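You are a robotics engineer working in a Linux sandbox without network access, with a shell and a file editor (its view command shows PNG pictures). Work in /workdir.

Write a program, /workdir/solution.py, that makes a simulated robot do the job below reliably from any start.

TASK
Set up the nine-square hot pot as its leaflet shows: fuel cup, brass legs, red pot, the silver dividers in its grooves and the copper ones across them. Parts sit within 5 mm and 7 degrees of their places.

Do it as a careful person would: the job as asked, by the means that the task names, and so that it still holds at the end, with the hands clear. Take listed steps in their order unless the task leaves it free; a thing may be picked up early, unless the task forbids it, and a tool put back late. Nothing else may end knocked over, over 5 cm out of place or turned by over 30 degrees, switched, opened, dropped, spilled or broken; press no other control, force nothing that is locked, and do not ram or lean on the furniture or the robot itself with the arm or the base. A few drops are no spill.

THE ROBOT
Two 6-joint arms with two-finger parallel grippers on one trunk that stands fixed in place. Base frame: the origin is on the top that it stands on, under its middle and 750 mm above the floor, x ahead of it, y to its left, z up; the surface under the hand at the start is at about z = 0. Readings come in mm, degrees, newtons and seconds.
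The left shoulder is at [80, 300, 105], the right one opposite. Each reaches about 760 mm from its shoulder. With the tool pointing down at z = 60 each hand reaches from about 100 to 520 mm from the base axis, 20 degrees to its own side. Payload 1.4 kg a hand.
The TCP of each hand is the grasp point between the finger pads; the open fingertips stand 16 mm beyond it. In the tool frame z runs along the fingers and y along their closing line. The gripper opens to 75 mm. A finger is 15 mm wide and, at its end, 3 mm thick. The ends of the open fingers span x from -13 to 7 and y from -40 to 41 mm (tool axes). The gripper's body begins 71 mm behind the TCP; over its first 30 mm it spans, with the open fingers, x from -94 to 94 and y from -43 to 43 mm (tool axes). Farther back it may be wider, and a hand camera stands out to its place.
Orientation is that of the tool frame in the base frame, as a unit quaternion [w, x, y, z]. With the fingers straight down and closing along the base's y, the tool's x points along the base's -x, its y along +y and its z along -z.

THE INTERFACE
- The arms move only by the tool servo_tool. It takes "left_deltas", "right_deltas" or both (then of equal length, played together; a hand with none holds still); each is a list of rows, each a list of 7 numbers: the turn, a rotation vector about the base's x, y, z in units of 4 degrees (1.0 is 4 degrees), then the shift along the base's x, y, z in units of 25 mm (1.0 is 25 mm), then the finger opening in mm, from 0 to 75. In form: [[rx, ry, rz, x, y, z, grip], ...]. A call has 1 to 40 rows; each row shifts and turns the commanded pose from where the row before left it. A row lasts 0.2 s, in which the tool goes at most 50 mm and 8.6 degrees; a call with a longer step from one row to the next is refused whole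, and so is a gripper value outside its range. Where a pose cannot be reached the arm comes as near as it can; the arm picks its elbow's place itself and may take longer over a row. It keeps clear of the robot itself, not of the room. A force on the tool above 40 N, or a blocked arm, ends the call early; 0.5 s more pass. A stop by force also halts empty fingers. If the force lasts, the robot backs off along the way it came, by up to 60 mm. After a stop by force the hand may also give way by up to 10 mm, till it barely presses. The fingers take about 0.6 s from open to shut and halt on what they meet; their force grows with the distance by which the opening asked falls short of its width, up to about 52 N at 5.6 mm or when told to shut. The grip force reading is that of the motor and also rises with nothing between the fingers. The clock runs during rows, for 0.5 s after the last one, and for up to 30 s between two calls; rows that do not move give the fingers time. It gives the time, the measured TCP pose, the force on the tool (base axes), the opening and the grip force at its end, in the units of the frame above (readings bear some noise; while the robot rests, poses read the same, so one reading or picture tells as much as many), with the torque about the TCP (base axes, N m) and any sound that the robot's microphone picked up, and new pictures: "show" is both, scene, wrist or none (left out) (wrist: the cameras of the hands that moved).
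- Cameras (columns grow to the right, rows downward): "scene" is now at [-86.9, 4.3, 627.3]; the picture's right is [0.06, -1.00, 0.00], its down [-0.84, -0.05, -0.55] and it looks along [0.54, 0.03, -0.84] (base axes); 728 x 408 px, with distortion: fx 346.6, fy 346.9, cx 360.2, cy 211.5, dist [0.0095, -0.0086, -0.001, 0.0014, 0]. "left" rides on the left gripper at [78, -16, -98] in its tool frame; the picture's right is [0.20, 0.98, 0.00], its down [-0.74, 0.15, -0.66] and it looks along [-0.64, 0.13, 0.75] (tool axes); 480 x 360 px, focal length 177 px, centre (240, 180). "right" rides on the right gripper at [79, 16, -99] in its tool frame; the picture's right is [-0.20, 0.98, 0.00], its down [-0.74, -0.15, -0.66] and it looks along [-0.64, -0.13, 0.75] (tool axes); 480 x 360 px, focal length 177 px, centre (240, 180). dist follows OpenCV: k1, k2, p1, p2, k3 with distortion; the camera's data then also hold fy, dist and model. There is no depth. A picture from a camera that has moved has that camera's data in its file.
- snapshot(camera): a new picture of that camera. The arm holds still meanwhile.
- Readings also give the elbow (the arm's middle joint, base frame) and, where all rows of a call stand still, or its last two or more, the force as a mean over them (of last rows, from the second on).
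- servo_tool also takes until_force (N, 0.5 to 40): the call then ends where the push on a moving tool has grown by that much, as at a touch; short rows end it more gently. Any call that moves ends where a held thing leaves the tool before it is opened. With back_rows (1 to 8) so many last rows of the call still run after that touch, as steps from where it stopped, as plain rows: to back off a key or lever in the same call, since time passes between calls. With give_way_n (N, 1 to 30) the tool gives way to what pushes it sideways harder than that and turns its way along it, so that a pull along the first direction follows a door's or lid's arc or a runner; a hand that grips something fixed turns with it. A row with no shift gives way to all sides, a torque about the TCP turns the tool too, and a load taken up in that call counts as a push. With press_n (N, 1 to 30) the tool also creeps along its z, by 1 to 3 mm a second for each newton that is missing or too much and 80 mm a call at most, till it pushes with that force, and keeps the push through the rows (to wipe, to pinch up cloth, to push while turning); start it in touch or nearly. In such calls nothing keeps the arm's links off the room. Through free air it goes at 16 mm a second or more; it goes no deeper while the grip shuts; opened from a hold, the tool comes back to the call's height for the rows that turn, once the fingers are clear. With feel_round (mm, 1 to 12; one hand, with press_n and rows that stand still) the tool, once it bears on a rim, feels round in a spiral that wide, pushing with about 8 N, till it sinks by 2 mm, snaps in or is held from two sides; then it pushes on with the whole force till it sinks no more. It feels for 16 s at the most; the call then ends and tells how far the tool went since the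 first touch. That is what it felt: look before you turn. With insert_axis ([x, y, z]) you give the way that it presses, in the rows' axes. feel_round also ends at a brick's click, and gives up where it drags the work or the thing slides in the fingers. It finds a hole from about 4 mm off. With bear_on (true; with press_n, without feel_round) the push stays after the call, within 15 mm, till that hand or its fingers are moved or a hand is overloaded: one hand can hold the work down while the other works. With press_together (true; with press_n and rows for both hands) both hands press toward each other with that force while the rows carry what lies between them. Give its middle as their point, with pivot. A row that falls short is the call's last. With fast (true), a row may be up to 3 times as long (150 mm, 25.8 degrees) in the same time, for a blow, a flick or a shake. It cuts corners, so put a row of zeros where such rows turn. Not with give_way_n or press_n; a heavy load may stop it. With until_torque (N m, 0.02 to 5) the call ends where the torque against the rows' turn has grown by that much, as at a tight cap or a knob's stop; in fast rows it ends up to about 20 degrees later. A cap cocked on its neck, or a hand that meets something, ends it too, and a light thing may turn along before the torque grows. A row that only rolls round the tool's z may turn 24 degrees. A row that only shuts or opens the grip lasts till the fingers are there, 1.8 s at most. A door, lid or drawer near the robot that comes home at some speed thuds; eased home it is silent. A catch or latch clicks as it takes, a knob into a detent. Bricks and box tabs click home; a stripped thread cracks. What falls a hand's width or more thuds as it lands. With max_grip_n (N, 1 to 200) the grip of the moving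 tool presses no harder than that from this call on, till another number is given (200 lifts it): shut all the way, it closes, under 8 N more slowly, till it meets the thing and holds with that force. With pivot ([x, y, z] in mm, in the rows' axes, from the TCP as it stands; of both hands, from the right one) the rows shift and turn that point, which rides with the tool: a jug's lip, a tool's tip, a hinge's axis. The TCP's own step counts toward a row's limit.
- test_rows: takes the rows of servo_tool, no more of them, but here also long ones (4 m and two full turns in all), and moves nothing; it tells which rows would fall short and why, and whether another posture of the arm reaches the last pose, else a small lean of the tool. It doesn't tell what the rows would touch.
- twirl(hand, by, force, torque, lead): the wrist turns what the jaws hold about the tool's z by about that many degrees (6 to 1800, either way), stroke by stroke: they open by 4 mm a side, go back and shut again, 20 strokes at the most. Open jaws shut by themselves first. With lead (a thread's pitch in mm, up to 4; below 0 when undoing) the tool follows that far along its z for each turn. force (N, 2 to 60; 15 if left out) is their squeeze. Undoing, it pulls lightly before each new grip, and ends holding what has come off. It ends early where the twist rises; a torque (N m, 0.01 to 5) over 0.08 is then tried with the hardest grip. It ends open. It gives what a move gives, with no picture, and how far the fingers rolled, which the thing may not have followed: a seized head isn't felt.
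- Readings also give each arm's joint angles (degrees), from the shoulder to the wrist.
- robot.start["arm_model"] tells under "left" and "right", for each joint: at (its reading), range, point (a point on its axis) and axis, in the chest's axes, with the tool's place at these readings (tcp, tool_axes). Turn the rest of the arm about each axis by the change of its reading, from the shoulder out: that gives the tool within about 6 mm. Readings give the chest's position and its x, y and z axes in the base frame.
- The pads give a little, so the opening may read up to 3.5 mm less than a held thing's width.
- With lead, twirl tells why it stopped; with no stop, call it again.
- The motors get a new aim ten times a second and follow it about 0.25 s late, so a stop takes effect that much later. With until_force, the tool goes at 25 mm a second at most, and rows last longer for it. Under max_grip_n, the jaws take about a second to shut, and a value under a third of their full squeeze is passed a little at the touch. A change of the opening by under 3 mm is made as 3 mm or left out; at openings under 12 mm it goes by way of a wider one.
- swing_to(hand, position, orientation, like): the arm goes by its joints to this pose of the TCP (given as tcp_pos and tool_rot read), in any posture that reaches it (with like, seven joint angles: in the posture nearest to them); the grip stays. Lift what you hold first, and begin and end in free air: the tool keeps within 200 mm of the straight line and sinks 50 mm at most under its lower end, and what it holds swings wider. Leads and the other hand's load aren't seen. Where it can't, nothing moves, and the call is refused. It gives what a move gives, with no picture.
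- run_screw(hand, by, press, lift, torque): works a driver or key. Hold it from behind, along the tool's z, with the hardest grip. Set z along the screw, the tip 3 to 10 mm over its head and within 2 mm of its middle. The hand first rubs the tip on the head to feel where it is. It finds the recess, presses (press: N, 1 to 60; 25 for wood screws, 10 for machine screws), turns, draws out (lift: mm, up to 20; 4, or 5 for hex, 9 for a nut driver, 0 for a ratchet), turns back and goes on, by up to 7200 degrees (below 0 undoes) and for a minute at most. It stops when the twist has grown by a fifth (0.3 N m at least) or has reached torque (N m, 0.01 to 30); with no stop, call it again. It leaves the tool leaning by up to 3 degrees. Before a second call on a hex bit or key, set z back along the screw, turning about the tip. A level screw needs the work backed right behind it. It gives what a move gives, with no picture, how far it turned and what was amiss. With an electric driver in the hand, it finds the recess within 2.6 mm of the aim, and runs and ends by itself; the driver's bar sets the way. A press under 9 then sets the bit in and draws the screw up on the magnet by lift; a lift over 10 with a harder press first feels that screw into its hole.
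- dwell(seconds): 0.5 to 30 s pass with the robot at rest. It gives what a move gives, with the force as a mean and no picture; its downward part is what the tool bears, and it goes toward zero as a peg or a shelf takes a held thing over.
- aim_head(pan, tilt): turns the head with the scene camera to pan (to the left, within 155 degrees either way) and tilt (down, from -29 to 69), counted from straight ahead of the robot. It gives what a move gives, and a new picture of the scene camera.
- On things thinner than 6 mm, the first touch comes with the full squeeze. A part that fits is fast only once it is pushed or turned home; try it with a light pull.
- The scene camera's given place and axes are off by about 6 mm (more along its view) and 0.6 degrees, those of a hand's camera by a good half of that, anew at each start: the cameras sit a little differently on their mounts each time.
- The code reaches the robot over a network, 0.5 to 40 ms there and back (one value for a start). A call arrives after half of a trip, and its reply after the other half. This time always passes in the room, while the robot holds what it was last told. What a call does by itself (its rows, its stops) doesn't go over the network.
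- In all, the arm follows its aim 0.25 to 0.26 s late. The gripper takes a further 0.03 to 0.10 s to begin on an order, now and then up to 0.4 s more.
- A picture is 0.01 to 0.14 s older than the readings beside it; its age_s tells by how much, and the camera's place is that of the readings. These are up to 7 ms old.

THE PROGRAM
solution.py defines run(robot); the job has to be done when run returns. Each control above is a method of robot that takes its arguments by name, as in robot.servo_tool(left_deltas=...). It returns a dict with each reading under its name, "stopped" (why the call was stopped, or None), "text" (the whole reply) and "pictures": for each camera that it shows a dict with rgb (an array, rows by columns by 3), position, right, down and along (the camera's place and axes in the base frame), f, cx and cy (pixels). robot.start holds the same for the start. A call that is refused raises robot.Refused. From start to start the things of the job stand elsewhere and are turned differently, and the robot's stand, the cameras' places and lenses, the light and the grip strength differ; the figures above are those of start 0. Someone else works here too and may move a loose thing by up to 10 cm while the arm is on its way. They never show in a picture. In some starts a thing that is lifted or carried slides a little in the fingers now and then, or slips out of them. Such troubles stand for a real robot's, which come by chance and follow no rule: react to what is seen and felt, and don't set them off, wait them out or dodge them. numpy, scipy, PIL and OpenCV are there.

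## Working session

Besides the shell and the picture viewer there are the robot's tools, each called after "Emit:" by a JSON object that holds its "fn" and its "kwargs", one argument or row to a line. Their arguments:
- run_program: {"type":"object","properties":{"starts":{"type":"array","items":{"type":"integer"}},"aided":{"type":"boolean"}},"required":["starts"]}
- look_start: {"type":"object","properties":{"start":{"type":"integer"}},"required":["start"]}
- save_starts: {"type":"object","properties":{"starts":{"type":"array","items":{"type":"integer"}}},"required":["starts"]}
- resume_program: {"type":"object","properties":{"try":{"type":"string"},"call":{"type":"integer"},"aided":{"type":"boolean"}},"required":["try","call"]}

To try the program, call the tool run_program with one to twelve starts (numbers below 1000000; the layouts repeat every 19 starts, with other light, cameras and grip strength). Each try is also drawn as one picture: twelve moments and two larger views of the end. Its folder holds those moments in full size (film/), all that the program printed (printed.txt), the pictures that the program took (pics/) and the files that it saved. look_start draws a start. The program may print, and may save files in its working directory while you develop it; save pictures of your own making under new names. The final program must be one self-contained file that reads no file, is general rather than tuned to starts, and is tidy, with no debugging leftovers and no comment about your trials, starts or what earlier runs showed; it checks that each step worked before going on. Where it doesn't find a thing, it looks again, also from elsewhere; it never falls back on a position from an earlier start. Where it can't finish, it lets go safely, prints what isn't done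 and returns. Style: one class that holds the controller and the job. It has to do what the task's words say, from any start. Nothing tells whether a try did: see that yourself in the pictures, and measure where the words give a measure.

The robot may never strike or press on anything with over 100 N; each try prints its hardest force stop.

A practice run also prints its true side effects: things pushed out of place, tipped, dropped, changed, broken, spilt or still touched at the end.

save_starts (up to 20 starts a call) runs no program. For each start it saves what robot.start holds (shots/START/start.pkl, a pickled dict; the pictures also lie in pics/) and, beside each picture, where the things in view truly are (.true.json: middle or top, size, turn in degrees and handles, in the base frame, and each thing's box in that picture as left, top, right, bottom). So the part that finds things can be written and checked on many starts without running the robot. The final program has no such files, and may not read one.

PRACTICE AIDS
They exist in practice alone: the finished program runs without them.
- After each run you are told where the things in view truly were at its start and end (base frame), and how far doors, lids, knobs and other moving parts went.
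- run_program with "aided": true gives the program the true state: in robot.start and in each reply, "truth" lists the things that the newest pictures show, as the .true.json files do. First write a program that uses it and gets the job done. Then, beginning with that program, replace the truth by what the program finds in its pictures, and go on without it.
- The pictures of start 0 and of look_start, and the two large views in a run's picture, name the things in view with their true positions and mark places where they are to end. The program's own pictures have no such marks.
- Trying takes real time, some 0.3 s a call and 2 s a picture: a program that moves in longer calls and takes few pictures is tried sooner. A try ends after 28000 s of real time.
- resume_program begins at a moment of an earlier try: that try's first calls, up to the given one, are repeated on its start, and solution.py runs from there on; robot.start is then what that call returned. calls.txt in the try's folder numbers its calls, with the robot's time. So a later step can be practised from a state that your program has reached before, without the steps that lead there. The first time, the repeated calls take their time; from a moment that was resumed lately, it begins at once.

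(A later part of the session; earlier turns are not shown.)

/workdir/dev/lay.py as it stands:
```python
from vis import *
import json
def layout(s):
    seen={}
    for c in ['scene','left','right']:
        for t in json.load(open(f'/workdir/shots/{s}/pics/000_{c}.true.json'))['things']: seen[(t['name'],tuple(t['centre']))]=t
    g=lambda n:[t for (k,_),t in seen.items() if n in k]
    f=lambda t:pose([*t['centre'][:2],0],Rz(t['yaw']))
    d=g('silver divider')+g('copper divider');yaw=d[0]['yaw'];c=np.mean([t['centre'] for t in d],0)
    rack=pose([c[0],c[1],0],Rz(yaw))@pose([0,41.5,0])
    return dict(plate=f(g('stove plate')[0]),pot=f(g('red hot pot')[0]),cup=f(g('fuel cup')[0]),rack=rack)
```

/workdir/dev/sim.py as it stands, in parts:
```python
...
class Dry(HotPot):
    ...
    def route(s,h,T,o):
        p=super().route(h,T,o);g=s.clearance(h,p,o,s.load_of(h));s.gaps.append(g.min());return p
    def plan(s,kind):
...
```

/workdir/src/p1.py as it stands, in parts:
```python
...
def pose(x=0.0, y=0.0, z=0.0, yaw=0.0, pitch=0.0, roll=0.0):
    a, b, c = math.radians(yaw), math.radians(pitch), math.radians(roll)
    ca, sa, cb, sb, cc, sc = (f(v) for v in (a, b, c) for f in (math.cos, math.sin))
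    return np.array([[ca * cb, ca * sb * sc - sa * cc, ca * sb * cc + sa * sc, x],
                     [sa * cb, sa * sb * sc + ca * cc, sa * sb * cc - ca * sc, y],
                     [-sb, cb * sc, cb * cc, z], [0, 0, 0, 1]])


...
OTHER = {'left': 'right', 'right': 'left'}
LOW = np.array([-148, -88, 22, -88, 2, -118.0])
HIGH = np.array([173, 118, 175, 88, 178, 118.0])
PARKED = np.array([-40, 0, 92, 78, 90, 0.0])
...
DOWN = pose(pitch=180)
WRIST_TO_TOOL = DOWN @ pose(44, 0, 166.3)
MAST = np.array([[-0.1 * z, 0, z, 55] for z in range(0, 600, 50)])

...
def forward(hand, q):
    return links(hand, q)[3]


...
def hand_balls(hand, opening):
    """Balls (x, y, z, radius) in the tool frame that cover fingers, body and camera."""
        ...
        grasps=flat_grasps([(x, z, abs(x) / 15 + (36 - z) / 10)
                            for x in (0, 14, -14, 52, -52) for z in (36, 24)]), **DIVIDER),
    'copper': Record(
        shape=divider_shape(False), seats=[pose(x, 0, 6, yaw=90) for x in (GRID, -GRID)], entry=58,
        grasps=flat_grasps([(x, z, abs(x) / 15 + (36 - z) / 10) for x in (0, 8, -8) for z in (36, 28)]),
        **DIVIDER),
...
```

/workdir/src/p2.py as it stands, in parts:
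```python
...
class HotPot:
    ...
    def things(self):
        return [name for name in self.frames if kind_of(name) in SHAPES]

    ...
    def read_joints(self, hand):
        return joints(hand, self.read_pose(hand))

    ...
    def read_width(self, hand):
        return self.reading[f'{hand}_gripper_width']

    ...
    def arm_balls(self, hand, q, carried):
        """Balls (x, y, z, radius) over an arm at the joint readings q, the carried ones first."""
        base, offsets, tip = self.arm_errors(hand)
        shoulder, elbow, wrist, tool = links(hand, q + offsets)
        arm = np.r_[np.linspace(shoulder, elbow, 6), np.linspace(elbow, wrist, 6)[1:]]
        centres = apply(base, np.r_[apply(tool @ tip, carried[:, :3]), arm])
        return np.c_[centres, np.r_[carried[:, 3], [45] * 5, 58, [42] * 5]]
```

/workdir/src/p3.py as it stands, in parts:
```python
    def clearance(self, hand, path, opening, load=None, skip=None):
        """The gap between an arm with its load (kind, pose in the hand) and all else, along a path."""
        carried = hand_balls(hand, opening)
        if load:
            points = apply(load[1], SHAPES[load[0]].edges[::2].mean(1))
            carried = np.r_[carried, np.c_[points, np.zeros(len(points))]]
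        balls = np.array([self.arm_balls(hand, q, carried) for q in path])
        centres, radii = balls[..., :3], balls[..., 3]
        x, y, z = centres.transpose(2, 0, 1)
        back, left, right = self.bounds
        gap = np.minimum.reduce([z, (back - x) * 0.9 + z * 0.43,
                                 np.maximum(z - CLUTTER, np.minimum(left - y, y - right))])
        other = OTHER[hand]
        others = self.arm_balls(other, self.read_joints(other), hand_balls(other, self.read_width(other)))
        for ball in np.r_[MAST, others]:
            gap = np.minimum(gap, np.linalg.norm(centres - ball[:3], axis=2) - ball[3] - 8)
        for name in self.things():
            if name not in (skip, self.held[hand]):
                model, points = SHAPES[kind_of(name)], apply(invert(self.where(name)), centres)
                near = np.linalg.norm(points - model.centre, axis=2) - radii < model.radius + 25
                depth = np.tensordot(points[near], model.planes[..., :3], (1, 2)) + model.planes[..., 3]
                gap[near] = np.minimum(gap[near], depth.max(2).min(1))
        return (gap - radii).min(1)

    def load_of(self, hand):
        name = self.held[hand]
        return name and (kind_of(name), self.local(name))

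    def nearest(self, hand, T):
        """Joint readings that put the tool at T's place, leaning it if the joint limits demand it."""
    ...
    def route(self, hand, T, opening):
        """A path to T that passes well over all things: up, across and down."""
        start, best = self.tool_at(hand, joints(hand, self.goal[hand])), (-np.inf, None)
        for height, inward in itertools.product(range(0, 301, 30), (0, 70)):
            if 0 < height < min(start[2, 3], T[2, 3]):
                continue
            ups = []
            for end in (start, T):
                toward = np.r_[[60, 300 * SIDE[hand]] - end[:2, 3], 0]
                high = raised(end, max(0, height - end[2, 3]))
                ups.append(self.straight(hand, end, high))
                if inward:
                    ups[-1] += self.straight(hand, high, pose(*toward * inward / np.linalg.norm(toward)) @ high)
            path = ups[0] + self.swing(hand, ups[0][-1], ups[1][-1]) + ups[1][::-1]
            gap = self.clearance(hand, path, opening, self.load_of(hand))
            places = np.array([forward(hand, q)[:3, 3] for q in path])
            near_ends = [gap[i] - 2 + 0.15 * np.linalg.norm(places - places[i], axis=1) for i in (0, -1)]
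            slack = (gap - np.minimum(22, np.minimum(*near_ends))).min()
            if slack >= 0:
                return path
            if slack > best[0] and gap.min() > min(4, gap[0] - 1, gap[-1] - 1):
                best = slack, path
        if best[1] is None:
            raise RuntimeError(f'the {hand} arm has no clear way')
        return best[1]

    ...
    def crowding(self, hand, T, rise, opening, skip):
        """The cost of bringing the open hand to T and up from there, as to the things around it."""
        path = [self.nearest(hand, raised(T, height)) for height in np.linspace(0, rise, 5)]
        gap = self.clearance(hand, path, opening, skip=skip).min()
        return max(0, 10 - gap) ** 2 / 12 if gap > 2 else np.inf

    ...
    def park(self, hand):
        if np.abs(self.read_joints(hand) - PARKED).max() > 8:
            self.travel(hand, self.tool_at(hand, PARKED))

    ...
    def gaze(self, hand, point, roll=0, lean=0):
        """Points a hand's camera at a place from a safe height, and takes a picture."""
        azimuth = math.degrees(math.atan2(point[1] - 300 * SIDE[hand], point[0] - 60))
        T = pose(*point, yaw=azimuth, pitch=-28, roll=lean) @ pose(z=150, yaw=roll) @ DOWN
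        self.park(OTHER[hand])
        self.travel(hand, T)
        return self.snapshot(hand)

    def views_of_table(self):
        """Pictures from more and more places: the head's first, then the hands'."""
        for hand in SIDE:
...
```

```bash
cd /workdir/src; cat > ../dev/ed.py <<'EOF'
class F:
    def __init__(s,p): s.p='/workdir/src/'+p;s.t=open(s.p).read()
    def rep(s,x,y,n=1):
        assert s.t.count(x)==n,(s.t.count(x),x);s.t=s.t.replace(x,y);return s
    def cut(s,a,b,y):
        i=s.t.index(a);j=s.t.index(b,i+1) if b else len(s.t);s.t=s.t[:i]+y+s.t[j:];return s
    def __enter__(s): return s
    def __exit__(s,e,*a):
        if e is None: open(s.p,'w').write(s.t)
EOF
cd ../dev; python - <<'EOF'
from ed import F
with F('p3.py') as f:
    f.rep('''    def clearance(self, hand, path, opening, load=None, skip=None):''','''    def clearance(self, hand, path, opening, other_joints, load=None, skip=None):''')
    f.rep('''        other = OTHER[hand]
        others = self.arm_balls(other, self.read_joints(other), hand_balls(other, self.read_width(other)))
        for ball in np.r_[MAST, others]:''','''        for ball in np.r_[MAST, self.arm_balls(OTHER[hand], other_joints, hand_balls(OTHER[hand], 50))]:''')
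    f.rep("self.clearance(hand, path, opening, self.load_of(hand))","self.clearance(hand, path, opening, self.read_joints(OTHER[hand]), self.load_of(hand))")
    f.rep("self.clearance(hand, path, opening, skip=skip)","self.clearance(hand, path, opening, PARKED, skip=skip)")
t=open('sim.py').read()
t=t.replace("g=s.clearance(h,p,o,s.load_of(h));s.gaps.append(g.min());return p","""g=s.clearance(h,p,o,s.read_joints(OTHER[h]),s.load_of(h));s.gaps.append(g.min())
        if g.min()<5:
            i=g.argmin();why=[n for n in s.things() if s.clearance(h,p[i:i+1],o,s.read_joints(OTHER[h]),s.load_of(h),skip=n)[0]>g[i]+.01]
            print(f' [gap {g.min():.0f} at {i}/{len(g)} {h} {s.held[h]} {why} {forward(h,p[i])[:3,3]} {p[i]}]',end='')
        return p""")
open('sim.py','w').write(t)
EOF
cat > simall.sh <<'EOF'
cd /workdir/dev; (python sim.py 0 1 2 3 4 5 6 7 8 9 > /tmp/o1 2>&1 &  python sim.py 10 11 12 13 14 15 16 17 18 > /tmp/o2 2>&1; wait); cat /tmp/o1 /tmp/o2
EOF
sh simall.sh
```

```text
0 cup:l4.3/t15 leg:r2.0/t15 leg:r2.2/t15 leg:r1.8/t15 leg:r0.4/t20 pot:l0.5/t20 FAIL no hand can bring the silver to its place | calls 101 rows 966 pics 45 gap 12.4 room 2.5 6s
1 cup:l4.2/t15 leg:r11.5/t25 leg:r14.6/t-10 leg:l3.1/t35 [gap -3 at 58/61 left None ['leg 1'] [ 319.  -113.6   36.9] [ 53.8  65.2  24.5  85.5  70.2 -30.9]] FAIL the left arm has no clear way | calls 63 rows 673 pics 30 gap -3.0 room 2.5 4s
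2 [gap -4 at 42/44 right None [] [174.4 -41.8 154.5] [ 66.5 -19.7 117.7  55.5 105.1  76.2]] [gap -4 at 0/25 right None [] [174.4 -41.8 154.5] [ 66.5 -19.7 117.7  55.5 105.1  76.2]] [gap -3 at 23/25 left None [] [174.1  45.5 154.5] [ 66.3 -20.5 118.1  55.8 105.2  76.3]] [gap -3 at 0/44 left None [] [174.1  45.5 154.5] [ 66.3 -20.5 118.1  55.8 105.2  76.3]] cup:l4.4/t15 leg:r2.2/t15 leg:r2.5/t10 leg:r2.0/t20 leg:r2.7/t15 pot:l0.5/t20 sil:r7.9/t25 sil:r4.8/t25 cop:r3.8/t20 cop:r3.3/t20 | calls 180 rows 1674 pics 69 gap -4.4 room 2.5 9s
3 [gap -10 at 41/44 right None [] [153.3 -56.4 154.5] [ 69.7 -24.5 120.5  57.6 105.4  76.9]] [gap -10 at 0/25 right None [] [153.3 -56.4 154.5] [ 69.7 -24.5 120.5  57.6 105.4  76.9]] [gap -18 at 23/25 left None [] [154.5  38.  154.5] [ 70.6 -20.5 118.2  55.8 105.2  76.3]] [gap -18 at 0/44 left None [] [154.5  38.  154.5] [ 70.6 -20.5 118.2  55.8 105.2  76.3]] cup:l4.2/t5 leg:r9.4/t-15 leg:r1.5/t15 leg:r1.2/t15 leg:r0.6/t20 pot:l0.6/t20 FAIL no hand can bring the silver to its place | calls 101 rows 1018 pics 45 gap -18.4 room 2.5 6s
4 [gap -4 at 0/48 right None [] [ 263.3 -470.6  176.1] [-40.   0.  92.  78.  90.   0.]] [gap -4 at 25/36 right None [] [ 209.6 -425.6  176.1] [-40.  -14.9 104.8  80.1  90.   -0. ]] FAIL the left arm has no clear way | calls 9 rows 134 pics 5 gap -3.8 room 3.0 1s
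5 [gap -5 at 0/51 right None [] [ 263.3 -470.6  176.1] [-40.   0.  92.  78.  90.   0.]] [gap -5 at 25/37 right None [] [ 216.3 -414.   176.8] [-36.1 -16.3 105.7  79.5  90.   -0. ]] cup:l4.3/t15 leg:r6.2/t25 [gap -5 at 0/50 right None [] [ 263.3 -470.6  176.1] [-40.   0.  92.  78.  90.   0.]] leg:l2.8/t25 [gap -5 at 47/59 right None [] [ 219.7 -420.8  175.4] [-37.2 -13.9 104.3  79.7  89.3  -2.2]] [gap -5 at 56/59 left None ['leg 1'] [354.5 -86.2  48.9] [ 51.3  63.3  24.5  85.5  80.6 -20.8]] FAIL the left arm has no clear way | calls 50 rows 584 pics 24 gap -5.0 room 2.5 5s
6 cup:l4.2/t15 leg:r5.2/t20 leg:l1.4/t20 leg:l1.1/t20 [gap 2 at 35/36 left None ['leg 3'] [ 326.2 -106.    57.2] [ 56.2  62.3  24.5  85.5  84.  -16.8]] FAIL the left arm has no clear way | calls 64 rows 670 pics 30 gap 2.0 room 2.5 6s
7 [gap -5 at 0/44 left None [] [263.3 470.6 176.1] [-40.   0.  92.  78.  90.   0.]] [gap -5 at 0/24 left None [] [263.5 -61.6 157.4] [60.6 15.5 81.2 55.3 90.   0. ]] [gap -5 at 0/42 left None [] [237.  -78.3 154.5] [ 64.8   9.7  91.   52.1 103.9  73.8]] [gap -5 at 0/24 left None [] [291.4 -47.7 154.5] [ 56.5   9.7  91.   52.1  76.1 -73.8]] cup:r4.4/t15 [gap -5 at 0/40 left None [] [244.7 168.  187.4] [ 35.6 -24.1 110.8  65.4  90.   -0. ]] leg:r2.0/t15 leg:r1.6/t15 leg:r0.7/t20 leg:r0.3/t20 pot:r0.4/t20 sil:r3.4/t25 sil:r3.1/t20 cop:r5.2/t20 cop:r5.7/t20 | calls 178 rows 1631 pics 69 gap -5.0 room 2.5 10s
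8 [gap -0 at 39/43 right None [] [187.3  -9.5 154.5] [ 66.2 -11.5 111.5  53.2 103.9  71.3]] [gap 1 at 0/24 right None [] [188.2  -6.9 154.5] [ 66.5 -11.5 111.8  52.9 104.6  75.3]] cup:l4.0/t5 leg:r2.1/t15 leg:r1.3/t15 leg:r1.6/t15 leg:r0.3/t20 pot:l0.5/t20 sil:l4.8/t25 FAIL the left arm has no clear way | calls 100 rows 973 pics 45 gap -0.4 room 2.8 7s
9 [gap -5 at 0/49 left None [] [263.3 470.6 176.1] [-40.   0.  92.  78.  90.   0.]] [gap -8 at 27/28 left None [] [178.7 -12.9 154.5] [ 69.3  -8.3 109.2  52.2 104.5  75. ]] [gap -8 at 6/47 left None [] [177.4  -7.7 180. ] [ 68.7  -7.7 102.4  58.5 103.   67.1]] [gap 3 at 31/42 left None [] [214.2 243.4 187.4] [ 20.2 -37.1 116.3  72.8  90.    0. ]] cup:l4.1/t5 [gap 3 at 0/47 left None [] [279.9 219.3 187.4] [ 20.2 -22.6 109.9  64.7  90.    0. ]] leg:r1.9/t15 [gap -5 at 40/62 left None [] [299.7 316.3 180. ] [ -2.1  -4.3  95.3  80.4  88.9 -14.2]] leg:r1.8/t15 leg:r0.6/t20 leg:r0.4/t20 pot:r0.7/t20 sil:r11.9/t25 sil:r7.8/t25 cop:r3.6/t20 cop:r3.6/t20 | calls 176 rows 1627 pics 69 gap -8.5 room 2.5 14s
10 [gap -5 at 0/39 right None [] [ 263.3 -470.6  176.1] [-40.   0.  92.  78.  90.   0.]] [gap -1 at 21/24 right None [] [260.7 -13.3 154.5] [ 55.   -5.  106.3  51.8  75.6 -74.7]] [gap -1 at 0/43 right None [] [260.7 -13.3 154.5] [ 55.   -5.  106.3  51.8  75.6 -74.7]] [gap -5 at 27/42 right None [] [ 180.4 -207.4  185.9] [ 36.4 -39.9 117.5  74.6  93.   15.7]] [gap -5 at 0/39 right None [] [ 230.6 -206.8  187.4] [ 28.7 -30.9 114.1  68.9  90.    0. ]] cup:l4.2/t15 leg:l4.9/t30 leg:l4.0/t40 FAIL no hand can bring the leg to its place | calls 55 rows 555 pics 27 gap -5.0 room 2.8 6s
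11 [gap -0 at 0/47 right None [] [ 263.3 -470.6  176.1] [-40.   0.  92.  78.  90.   0.]] [gap -0 at 25/36 right None [] [ 209.6 -425.6  176.1] [-40.  -14.9 104.8  80.1  90.   -0. ]] cup:l3.8/t5 leg:r2.2/t15 [gap -0 at 0/53 right None [] [ 263.3 -470.6  176.1] [-40.   0.  92.  78.  90.   0.]] leg:r2.3/t15 leg:r1.6/t15 leg:r0.4/t20 pot:l0.5/t20 [gap -0 at 37/48 right None [] [ 209.6 -425.6  176.1] [-40.  -14.9 104.8  80.1  90.   -0. ]] FAIL no hand can bring the silver to its place | calls 101 rows 1001 pics 45 gap -0.3 room 2.5 9s
12 cup:l4.3/t15 leg:r2.1/t15 leg:r1.3/t15 leg:r1.5/t15 leg:r0.3/t20 pot:l0.5/t20 sil:l7.0/t30 FAIL the left arm has no clear way | calls 101 rows 995 pics 45 gap 9.8 room 2.5 7s
13 [gap -4 at 0/49 left None [] [263.3 470.6 176.1] [-40.   0.  92.  78.  90.   0.]] cup:l4.2/t15 leg:r2.3/t15 [gap -4 at 49/60 left None [] [209.6 425.6 176.1] [-40.  -14.9 104.8  80.1  90.   -0. ]] leg:r1.0/t20 leg:r1.3/t15 leg:r0.4/t15 pot:l0.5/t20 [gap -4 at 0/44 left None [] [263.3 470.6 176.1] [-40.   0.  92.  78.  90.   0.]] sil:r4.1/t25 [gap -4 at 39/50 left None [] [209.6 425.6 176.1] [-40.  -14.9 104.8  80.1  90.   -0. ]] sil:r3.5/t20 cop:r6.2/t25 cop:r4.0/t25 | calls 181 rows 1658 pics 69 gap -4.2 room 2.5 11s
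14 [gap -17 at 40/43 right None [] [167.5 -12.9 154.5] [ 69.7 -14.4 114.   53.7 104.8  75.5]] [gap -17 at 0/24 right None [] [167.5 -12.9 154.5] [ 69.7 -14.4 114.   53.7 104.8  75.5]] cup:l3.9/t5 leg:r2.4/t10 leg:r1.6/t15 leg:r0.7/t20 leg:r0.6/t15 pot:l0.6/t20 sil:r4.8/t25 sil:r3.1/t25 cop:r5.5/t25 cop:r4.5/t20 | calls 178 rows 1589 pics 69 gap -17.4 room 2.5 8s
15 cup:l4.3/t15 leg:r2.1/t15 leg:r1.6/t15 leg:r0.8/t20 leg:r0.3/t20 pot:l0.5/t20 sil:r10.3/t30 sil:r5.4/t25 [gap 4 at 40/41 right None ['pot'] [ 281.  -291.4   96. ] [ 10.   -8.8 118.7  74.8 114.6 101. ]] [gap 4 at 1/49 right silver 1 ['pot'] [ 281.  -291.4   85.9] [ 10.   -8.5 120.7  72.4 114.6 101. ]] cop:r3.9/t20 cop:r3.4/t20 | calls 179 rows 1602 pics 69 gap 4.2 room 2.5 9s
16 [gap 5 at 38/43 right None [] [192.9  -9.2 154.5] [ 65.1 -10.3 110.4  53.1 103.1  67.2]] cup:l4.3/t15 leg:r2.2/t15 leg:r1.2/t20 leg:r3.3/t10 leg:r0.4/t20 pot:l0.5/t20 sil:r3.2/t25 sil:r2.7/t20 cop:r10.3/t25 FAIL no hand can bring the copper to its place | calls 157 rows 1447 pics 63 gap 4.9 room 2.5 7s
17 [gap -8 at 39/43 right None [] [178.6  -8.1 154.5] [ 67.8 -11.9 111.9  53.3 103.9  71.3]] [gap -8 at 0/24 right None [] [179.4  -5.5 154.5] [ 68.1 -12.  112.2  53.  104.7  75.3]] cup:l4.3/t15 leg:r2.3/t5 leg:r2.0/t15 leg:r0.8/t20 leg:r0.4/t20 pot:l0.6/t20 sil:l4.2/t25 FAIL the left arm has no clear way | calls 102 rows 999 pics 45 gap -8.3 room 2.5 6s
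18 cup:l4.3/t15 leg:r2.0/t15 leg:r1.8/t15 leg:r0.9/t15 leg:r0.3/t20 pot:l0.5/t20 FAIL no hand can bring the silver to its place | calls 100 rows 959 pics 45 gap 12.4 room 2.6 5s
```

```bash
cd /workdir/dev; python - <<'EOF'
from ed import F
with F('p1.py') as f:
    f.rep("LOW = np.array([-148, -88, 22,","LOW = np.array([-148, -88, 26,")
    f.rep("MAST = np.array([[-0.1 * z, 0, z, 55] for z in range(0, 600, 50)])","MAST = np.array([[0, 0, 15, 60]] + [[-0.15 * z, 0, z, 32] for z in range(60, 600, 35)])")
    f.rep("for x in (0, 14, -14, 52, -52) for z in (36, 24)]","for x in (0, 14, -14, 52, -52) for z in (36, 32)]")
    f.rep("for z in (36, 28)]","for z in (36, 32)]")
with F('p2.py') as f:
    f.rep("arm = np.r_[np.linspace(shoulder, elbow, 6), np","arm = np.r_[np.linspace(shoulder, elbow, 6)[1:], np")
    f.rep("[45] * 5, 58","[45] * 4, 58")
with F('p3.py') as f:
    f.rep('''        gap = self.clearance(hand, path, opening, PARKED, skip=skip).min()
        return max(0, 10 - gap) ** 2 / 12 if gap > 2 else np.inf''','''        if path[-1][2] < LOW[2] + 8:
            return np.inf
        gap = self.clearance(hand, path, opening, PARKED, skip=skip).min()
        return max(0, 10 - gap) ** 2 / 12 if gap > 2 else np.inf''')
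    f.rep('''        T = pose(*point, yaw=azimuth, pitch=-28, roll=lean) @ pose(z=150, yaw=roll) @ DOWN
        self.park(OTHER[hand])
''','''        self.park(OTHER[hand])
        for distance, share in itertools.product((150, 200, 250), (1, 0.7, 0.4, 0)):
            T = pose(*point, yaw=azimuth, pitch=-28, roll=lean * share) @ pose(z=distance, yaw=roll * share) @ DOWN
            if self.clearance(hand, [self.nearest(hand, T)], 75, PARKED)[0] > 30:
                break
''')
EOF
sh simall.sh
```

```text
0 cup:l4.3/t15 leg:r2.0/t15 leg:r2.2/t15 leg:r1.8/t15 leg:r0.4/t20 pot:l0.5/t20 FAIL no hand can bring the silver to its place | calls 101 rows 968 pics 45 gap 12.4 room 2.6 6s
1 cup:l4.2/t15 leg:r11.5/t25 leg:r14.6/t-10 leg:l4.4/t40 leg:r1.0/t20 pot:l0.6/t20 sil:l6.9/t30 FAIL the left arm has no clear way | calls 102 rows 1000 pics 45 gap 6.6 room 3.0 6s
2 cup:l4.4/t15 leg:r2.2/t15 leg:r2.5/t10 leg:r2.0/t20 leg:r2.7/t15 pot:l0.5/t20 sil:r3.2/t25 sil:r2.7/t20 cop:r8.2/t30 cop:r4.8/t25 | calls 180 rows 1679 pics 69 gap 12.4 room 2.5 9s
3 cup:l4.2/t5 leg:r3.1/t5 leg:r1.5/t15 leg:r1.2/t15 leg:r0.6/t20 pot:l0.6/t20 FAIL no hand can bring the silver to its place | calls 100 rows 983 pics 45 gap 12.3 room 2.6 6s
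4 cup:l4.3/t15 leg:r2.2/t15 leg:r1.1/t20 leg:r4.3/t10 leg:r0.3/t20 pot:l0.5/t20 sil:r8.1/t25 FAIL no hand can bring the silver to its place | calls 119 rows 1142 pics 51 gap 12.4 room 2.5 8s
5 cup:l4.3/t15 leg:r6.2/t25 leg:r4.7/t15 leg:l4.6/t30 leg:r0.9/t20 pot:l0.5/t20 sil:l4.5/t25 FAIL the left arm has no clear way | calls 104 rows 1040 pics 45 gap 6.0 room 2.6 7s
6 cup:l4.2/t15 leg:r5.2/t20 leg:l1.4/t20 leg:r1.3/t25 FAIL the right arm has no clear way | calls 64 rows 681 pics 30 gap 12.4 room 2.8 5s
7 cup:r4.4/t15 leg:r2.0/t15 leg:r1.6/t15 leg:r0.7/t20 leg:r0.3/t20 pot:r0.4/t20 sil:r3.4/t25 sil:r3.1/t20 cop:r5.2/t20 cop:r5.7/t20 | calls 178 rows 1629 pics 69 gap 5.8 room 2.5 9s
8 cup:l4.0/t5 leg:r2.1/t15 leg:r1.3/t15 leg:r1.6/t15 leg:r0.3/t20 pot:l0.5/t20 sil:l4.8/t25 FAIL the left arm has no clear way | calls 100 rows 972 pics 45 gap 12.7 room 2.8 6s
9 cup:l4.1/t5 leg:r1.9/t15 leg:r1.8/t15 leg:r0.6/t20 leg:r0.4/t20 pot:l0.5/t20 sil:r11.9/t25 sil:r7.8/t25 cop:r3.6/t20 cop:r3.6/t20 | calls 178 rows 1602 pics 69 gap 12.4 room 2.5 10s
10 cup:l4.2/t15 leg:l4.9/t30 leg:r4.6/t10 leg:r0.8/t20 leg:r0.8/t15 pot:l0.5/t20 sil:r4.3/t25 sil:r3.2/t25 cop:r7.4/t25 FAIL no hand can bring the copper to its place | calls 157 rows 1409 pics 63 gap 7.6 room 2.5 9s
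11 cup:l3.8/t5 leg:r2.2/t15 leg:r2.3/t15 leg:r1.6/t15 leg:r0.4/t20 pot:l0.5/t20 FAIL no hand can bring the silver to its place | calls 101 rows 978 pics 45 gap 12.7 room 2.6 7s
12 cup:l4.3/t15 leg:r2.1/t15 leg:r1.3/t15 leg:r2.3/t20 leg:r0.3/t20 pot:l0.5/t20 sil:l7.0/t30 FAIL the left arm has no clear way | calls 100 rows 963 pics 45 gap 12.4 room 2.5 6s
13 cup:l4.2/t15 leg:r2.3/t15 leg:r1.0/t20 leg:r1.3/t15 leg:r0.4/t15 pot:l0.5/t20 sil:r4.1/t25 sil:r3.5/t20 cop:r6.2/t25 cop:r4.0/t25 | calls 181 rows 1631 pics 69 gap 7.7 room 2.5 11s
14 cup:l3.9/t5 leg:r2.4/t10 leg:r1.6/t15 leg:r0.7/t20 leg:r0.6/t15 pot:l0.6/t20 sil:r4.8/t25 sil:r3.1/t25 cop:r5.5/t25 cop:r4.5/t20 | calls 178 rows 1584 pics 69 gap 12.4 room 2.5 8s
15 cup:l4.3/t15 leg:r2.1/t15 leg:r1.6/t15 leg:r0.8/t20 leg:r0.3/t20 pot:l0.5/t20 sil:r10.3/t30 sil:r5.4/t25 [gap 4 at 40/41 right None ['pot'] [ 281.  -291.4   96. ] [ 10.   -8.8 118.7  74.8 114.6 101. ]] [gap 4 at 1/49 right silver 1 ['pot'] [ 281.  -291.4   85.9] [ 10.   -8.5 120.7  72.4 114.6 101. ]] cop:r3.9/t20 cop:r3.4/t20 | calls 179 rows 1600 pics 69 gap 4.2 room 2.5 10s
16 cup:l4.3/t15 leg:r2.2/t15 leg:r1.2/t20 leg:r3.3/t10 leg:r0.4/t20 pot:l0.5/t20 sil:r3.2/t25 sil:r2.7/t20 cop:r10.3/t25 FAIL no hand can bring the copper to its place | calls 157 rows 1445 pics 63 gap 12.4 room 2.5 8s
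17 cup:l4.3/t15 leg:r2.0/t15 leg:r1.3/t15 leg:r2.4/t10 leg:r0.4/t20 pot:l0.5/t20 sil:l4.2/t25 FAIL the left arm has no clear way | calls 100 rows 949 pics 45 gap 12.4 room 2.6 5s
18 cup:l4.3/t15 leg:r2.0/t15 leg:r1.8/t15 leg:r0.9/t15 leg:r0.3/t20 pot:l0.5/t20 FAIL no hand can bring the silver to its place | calls 100 rows 959 pics 45 gap 12.4 room 2.6 5s
```

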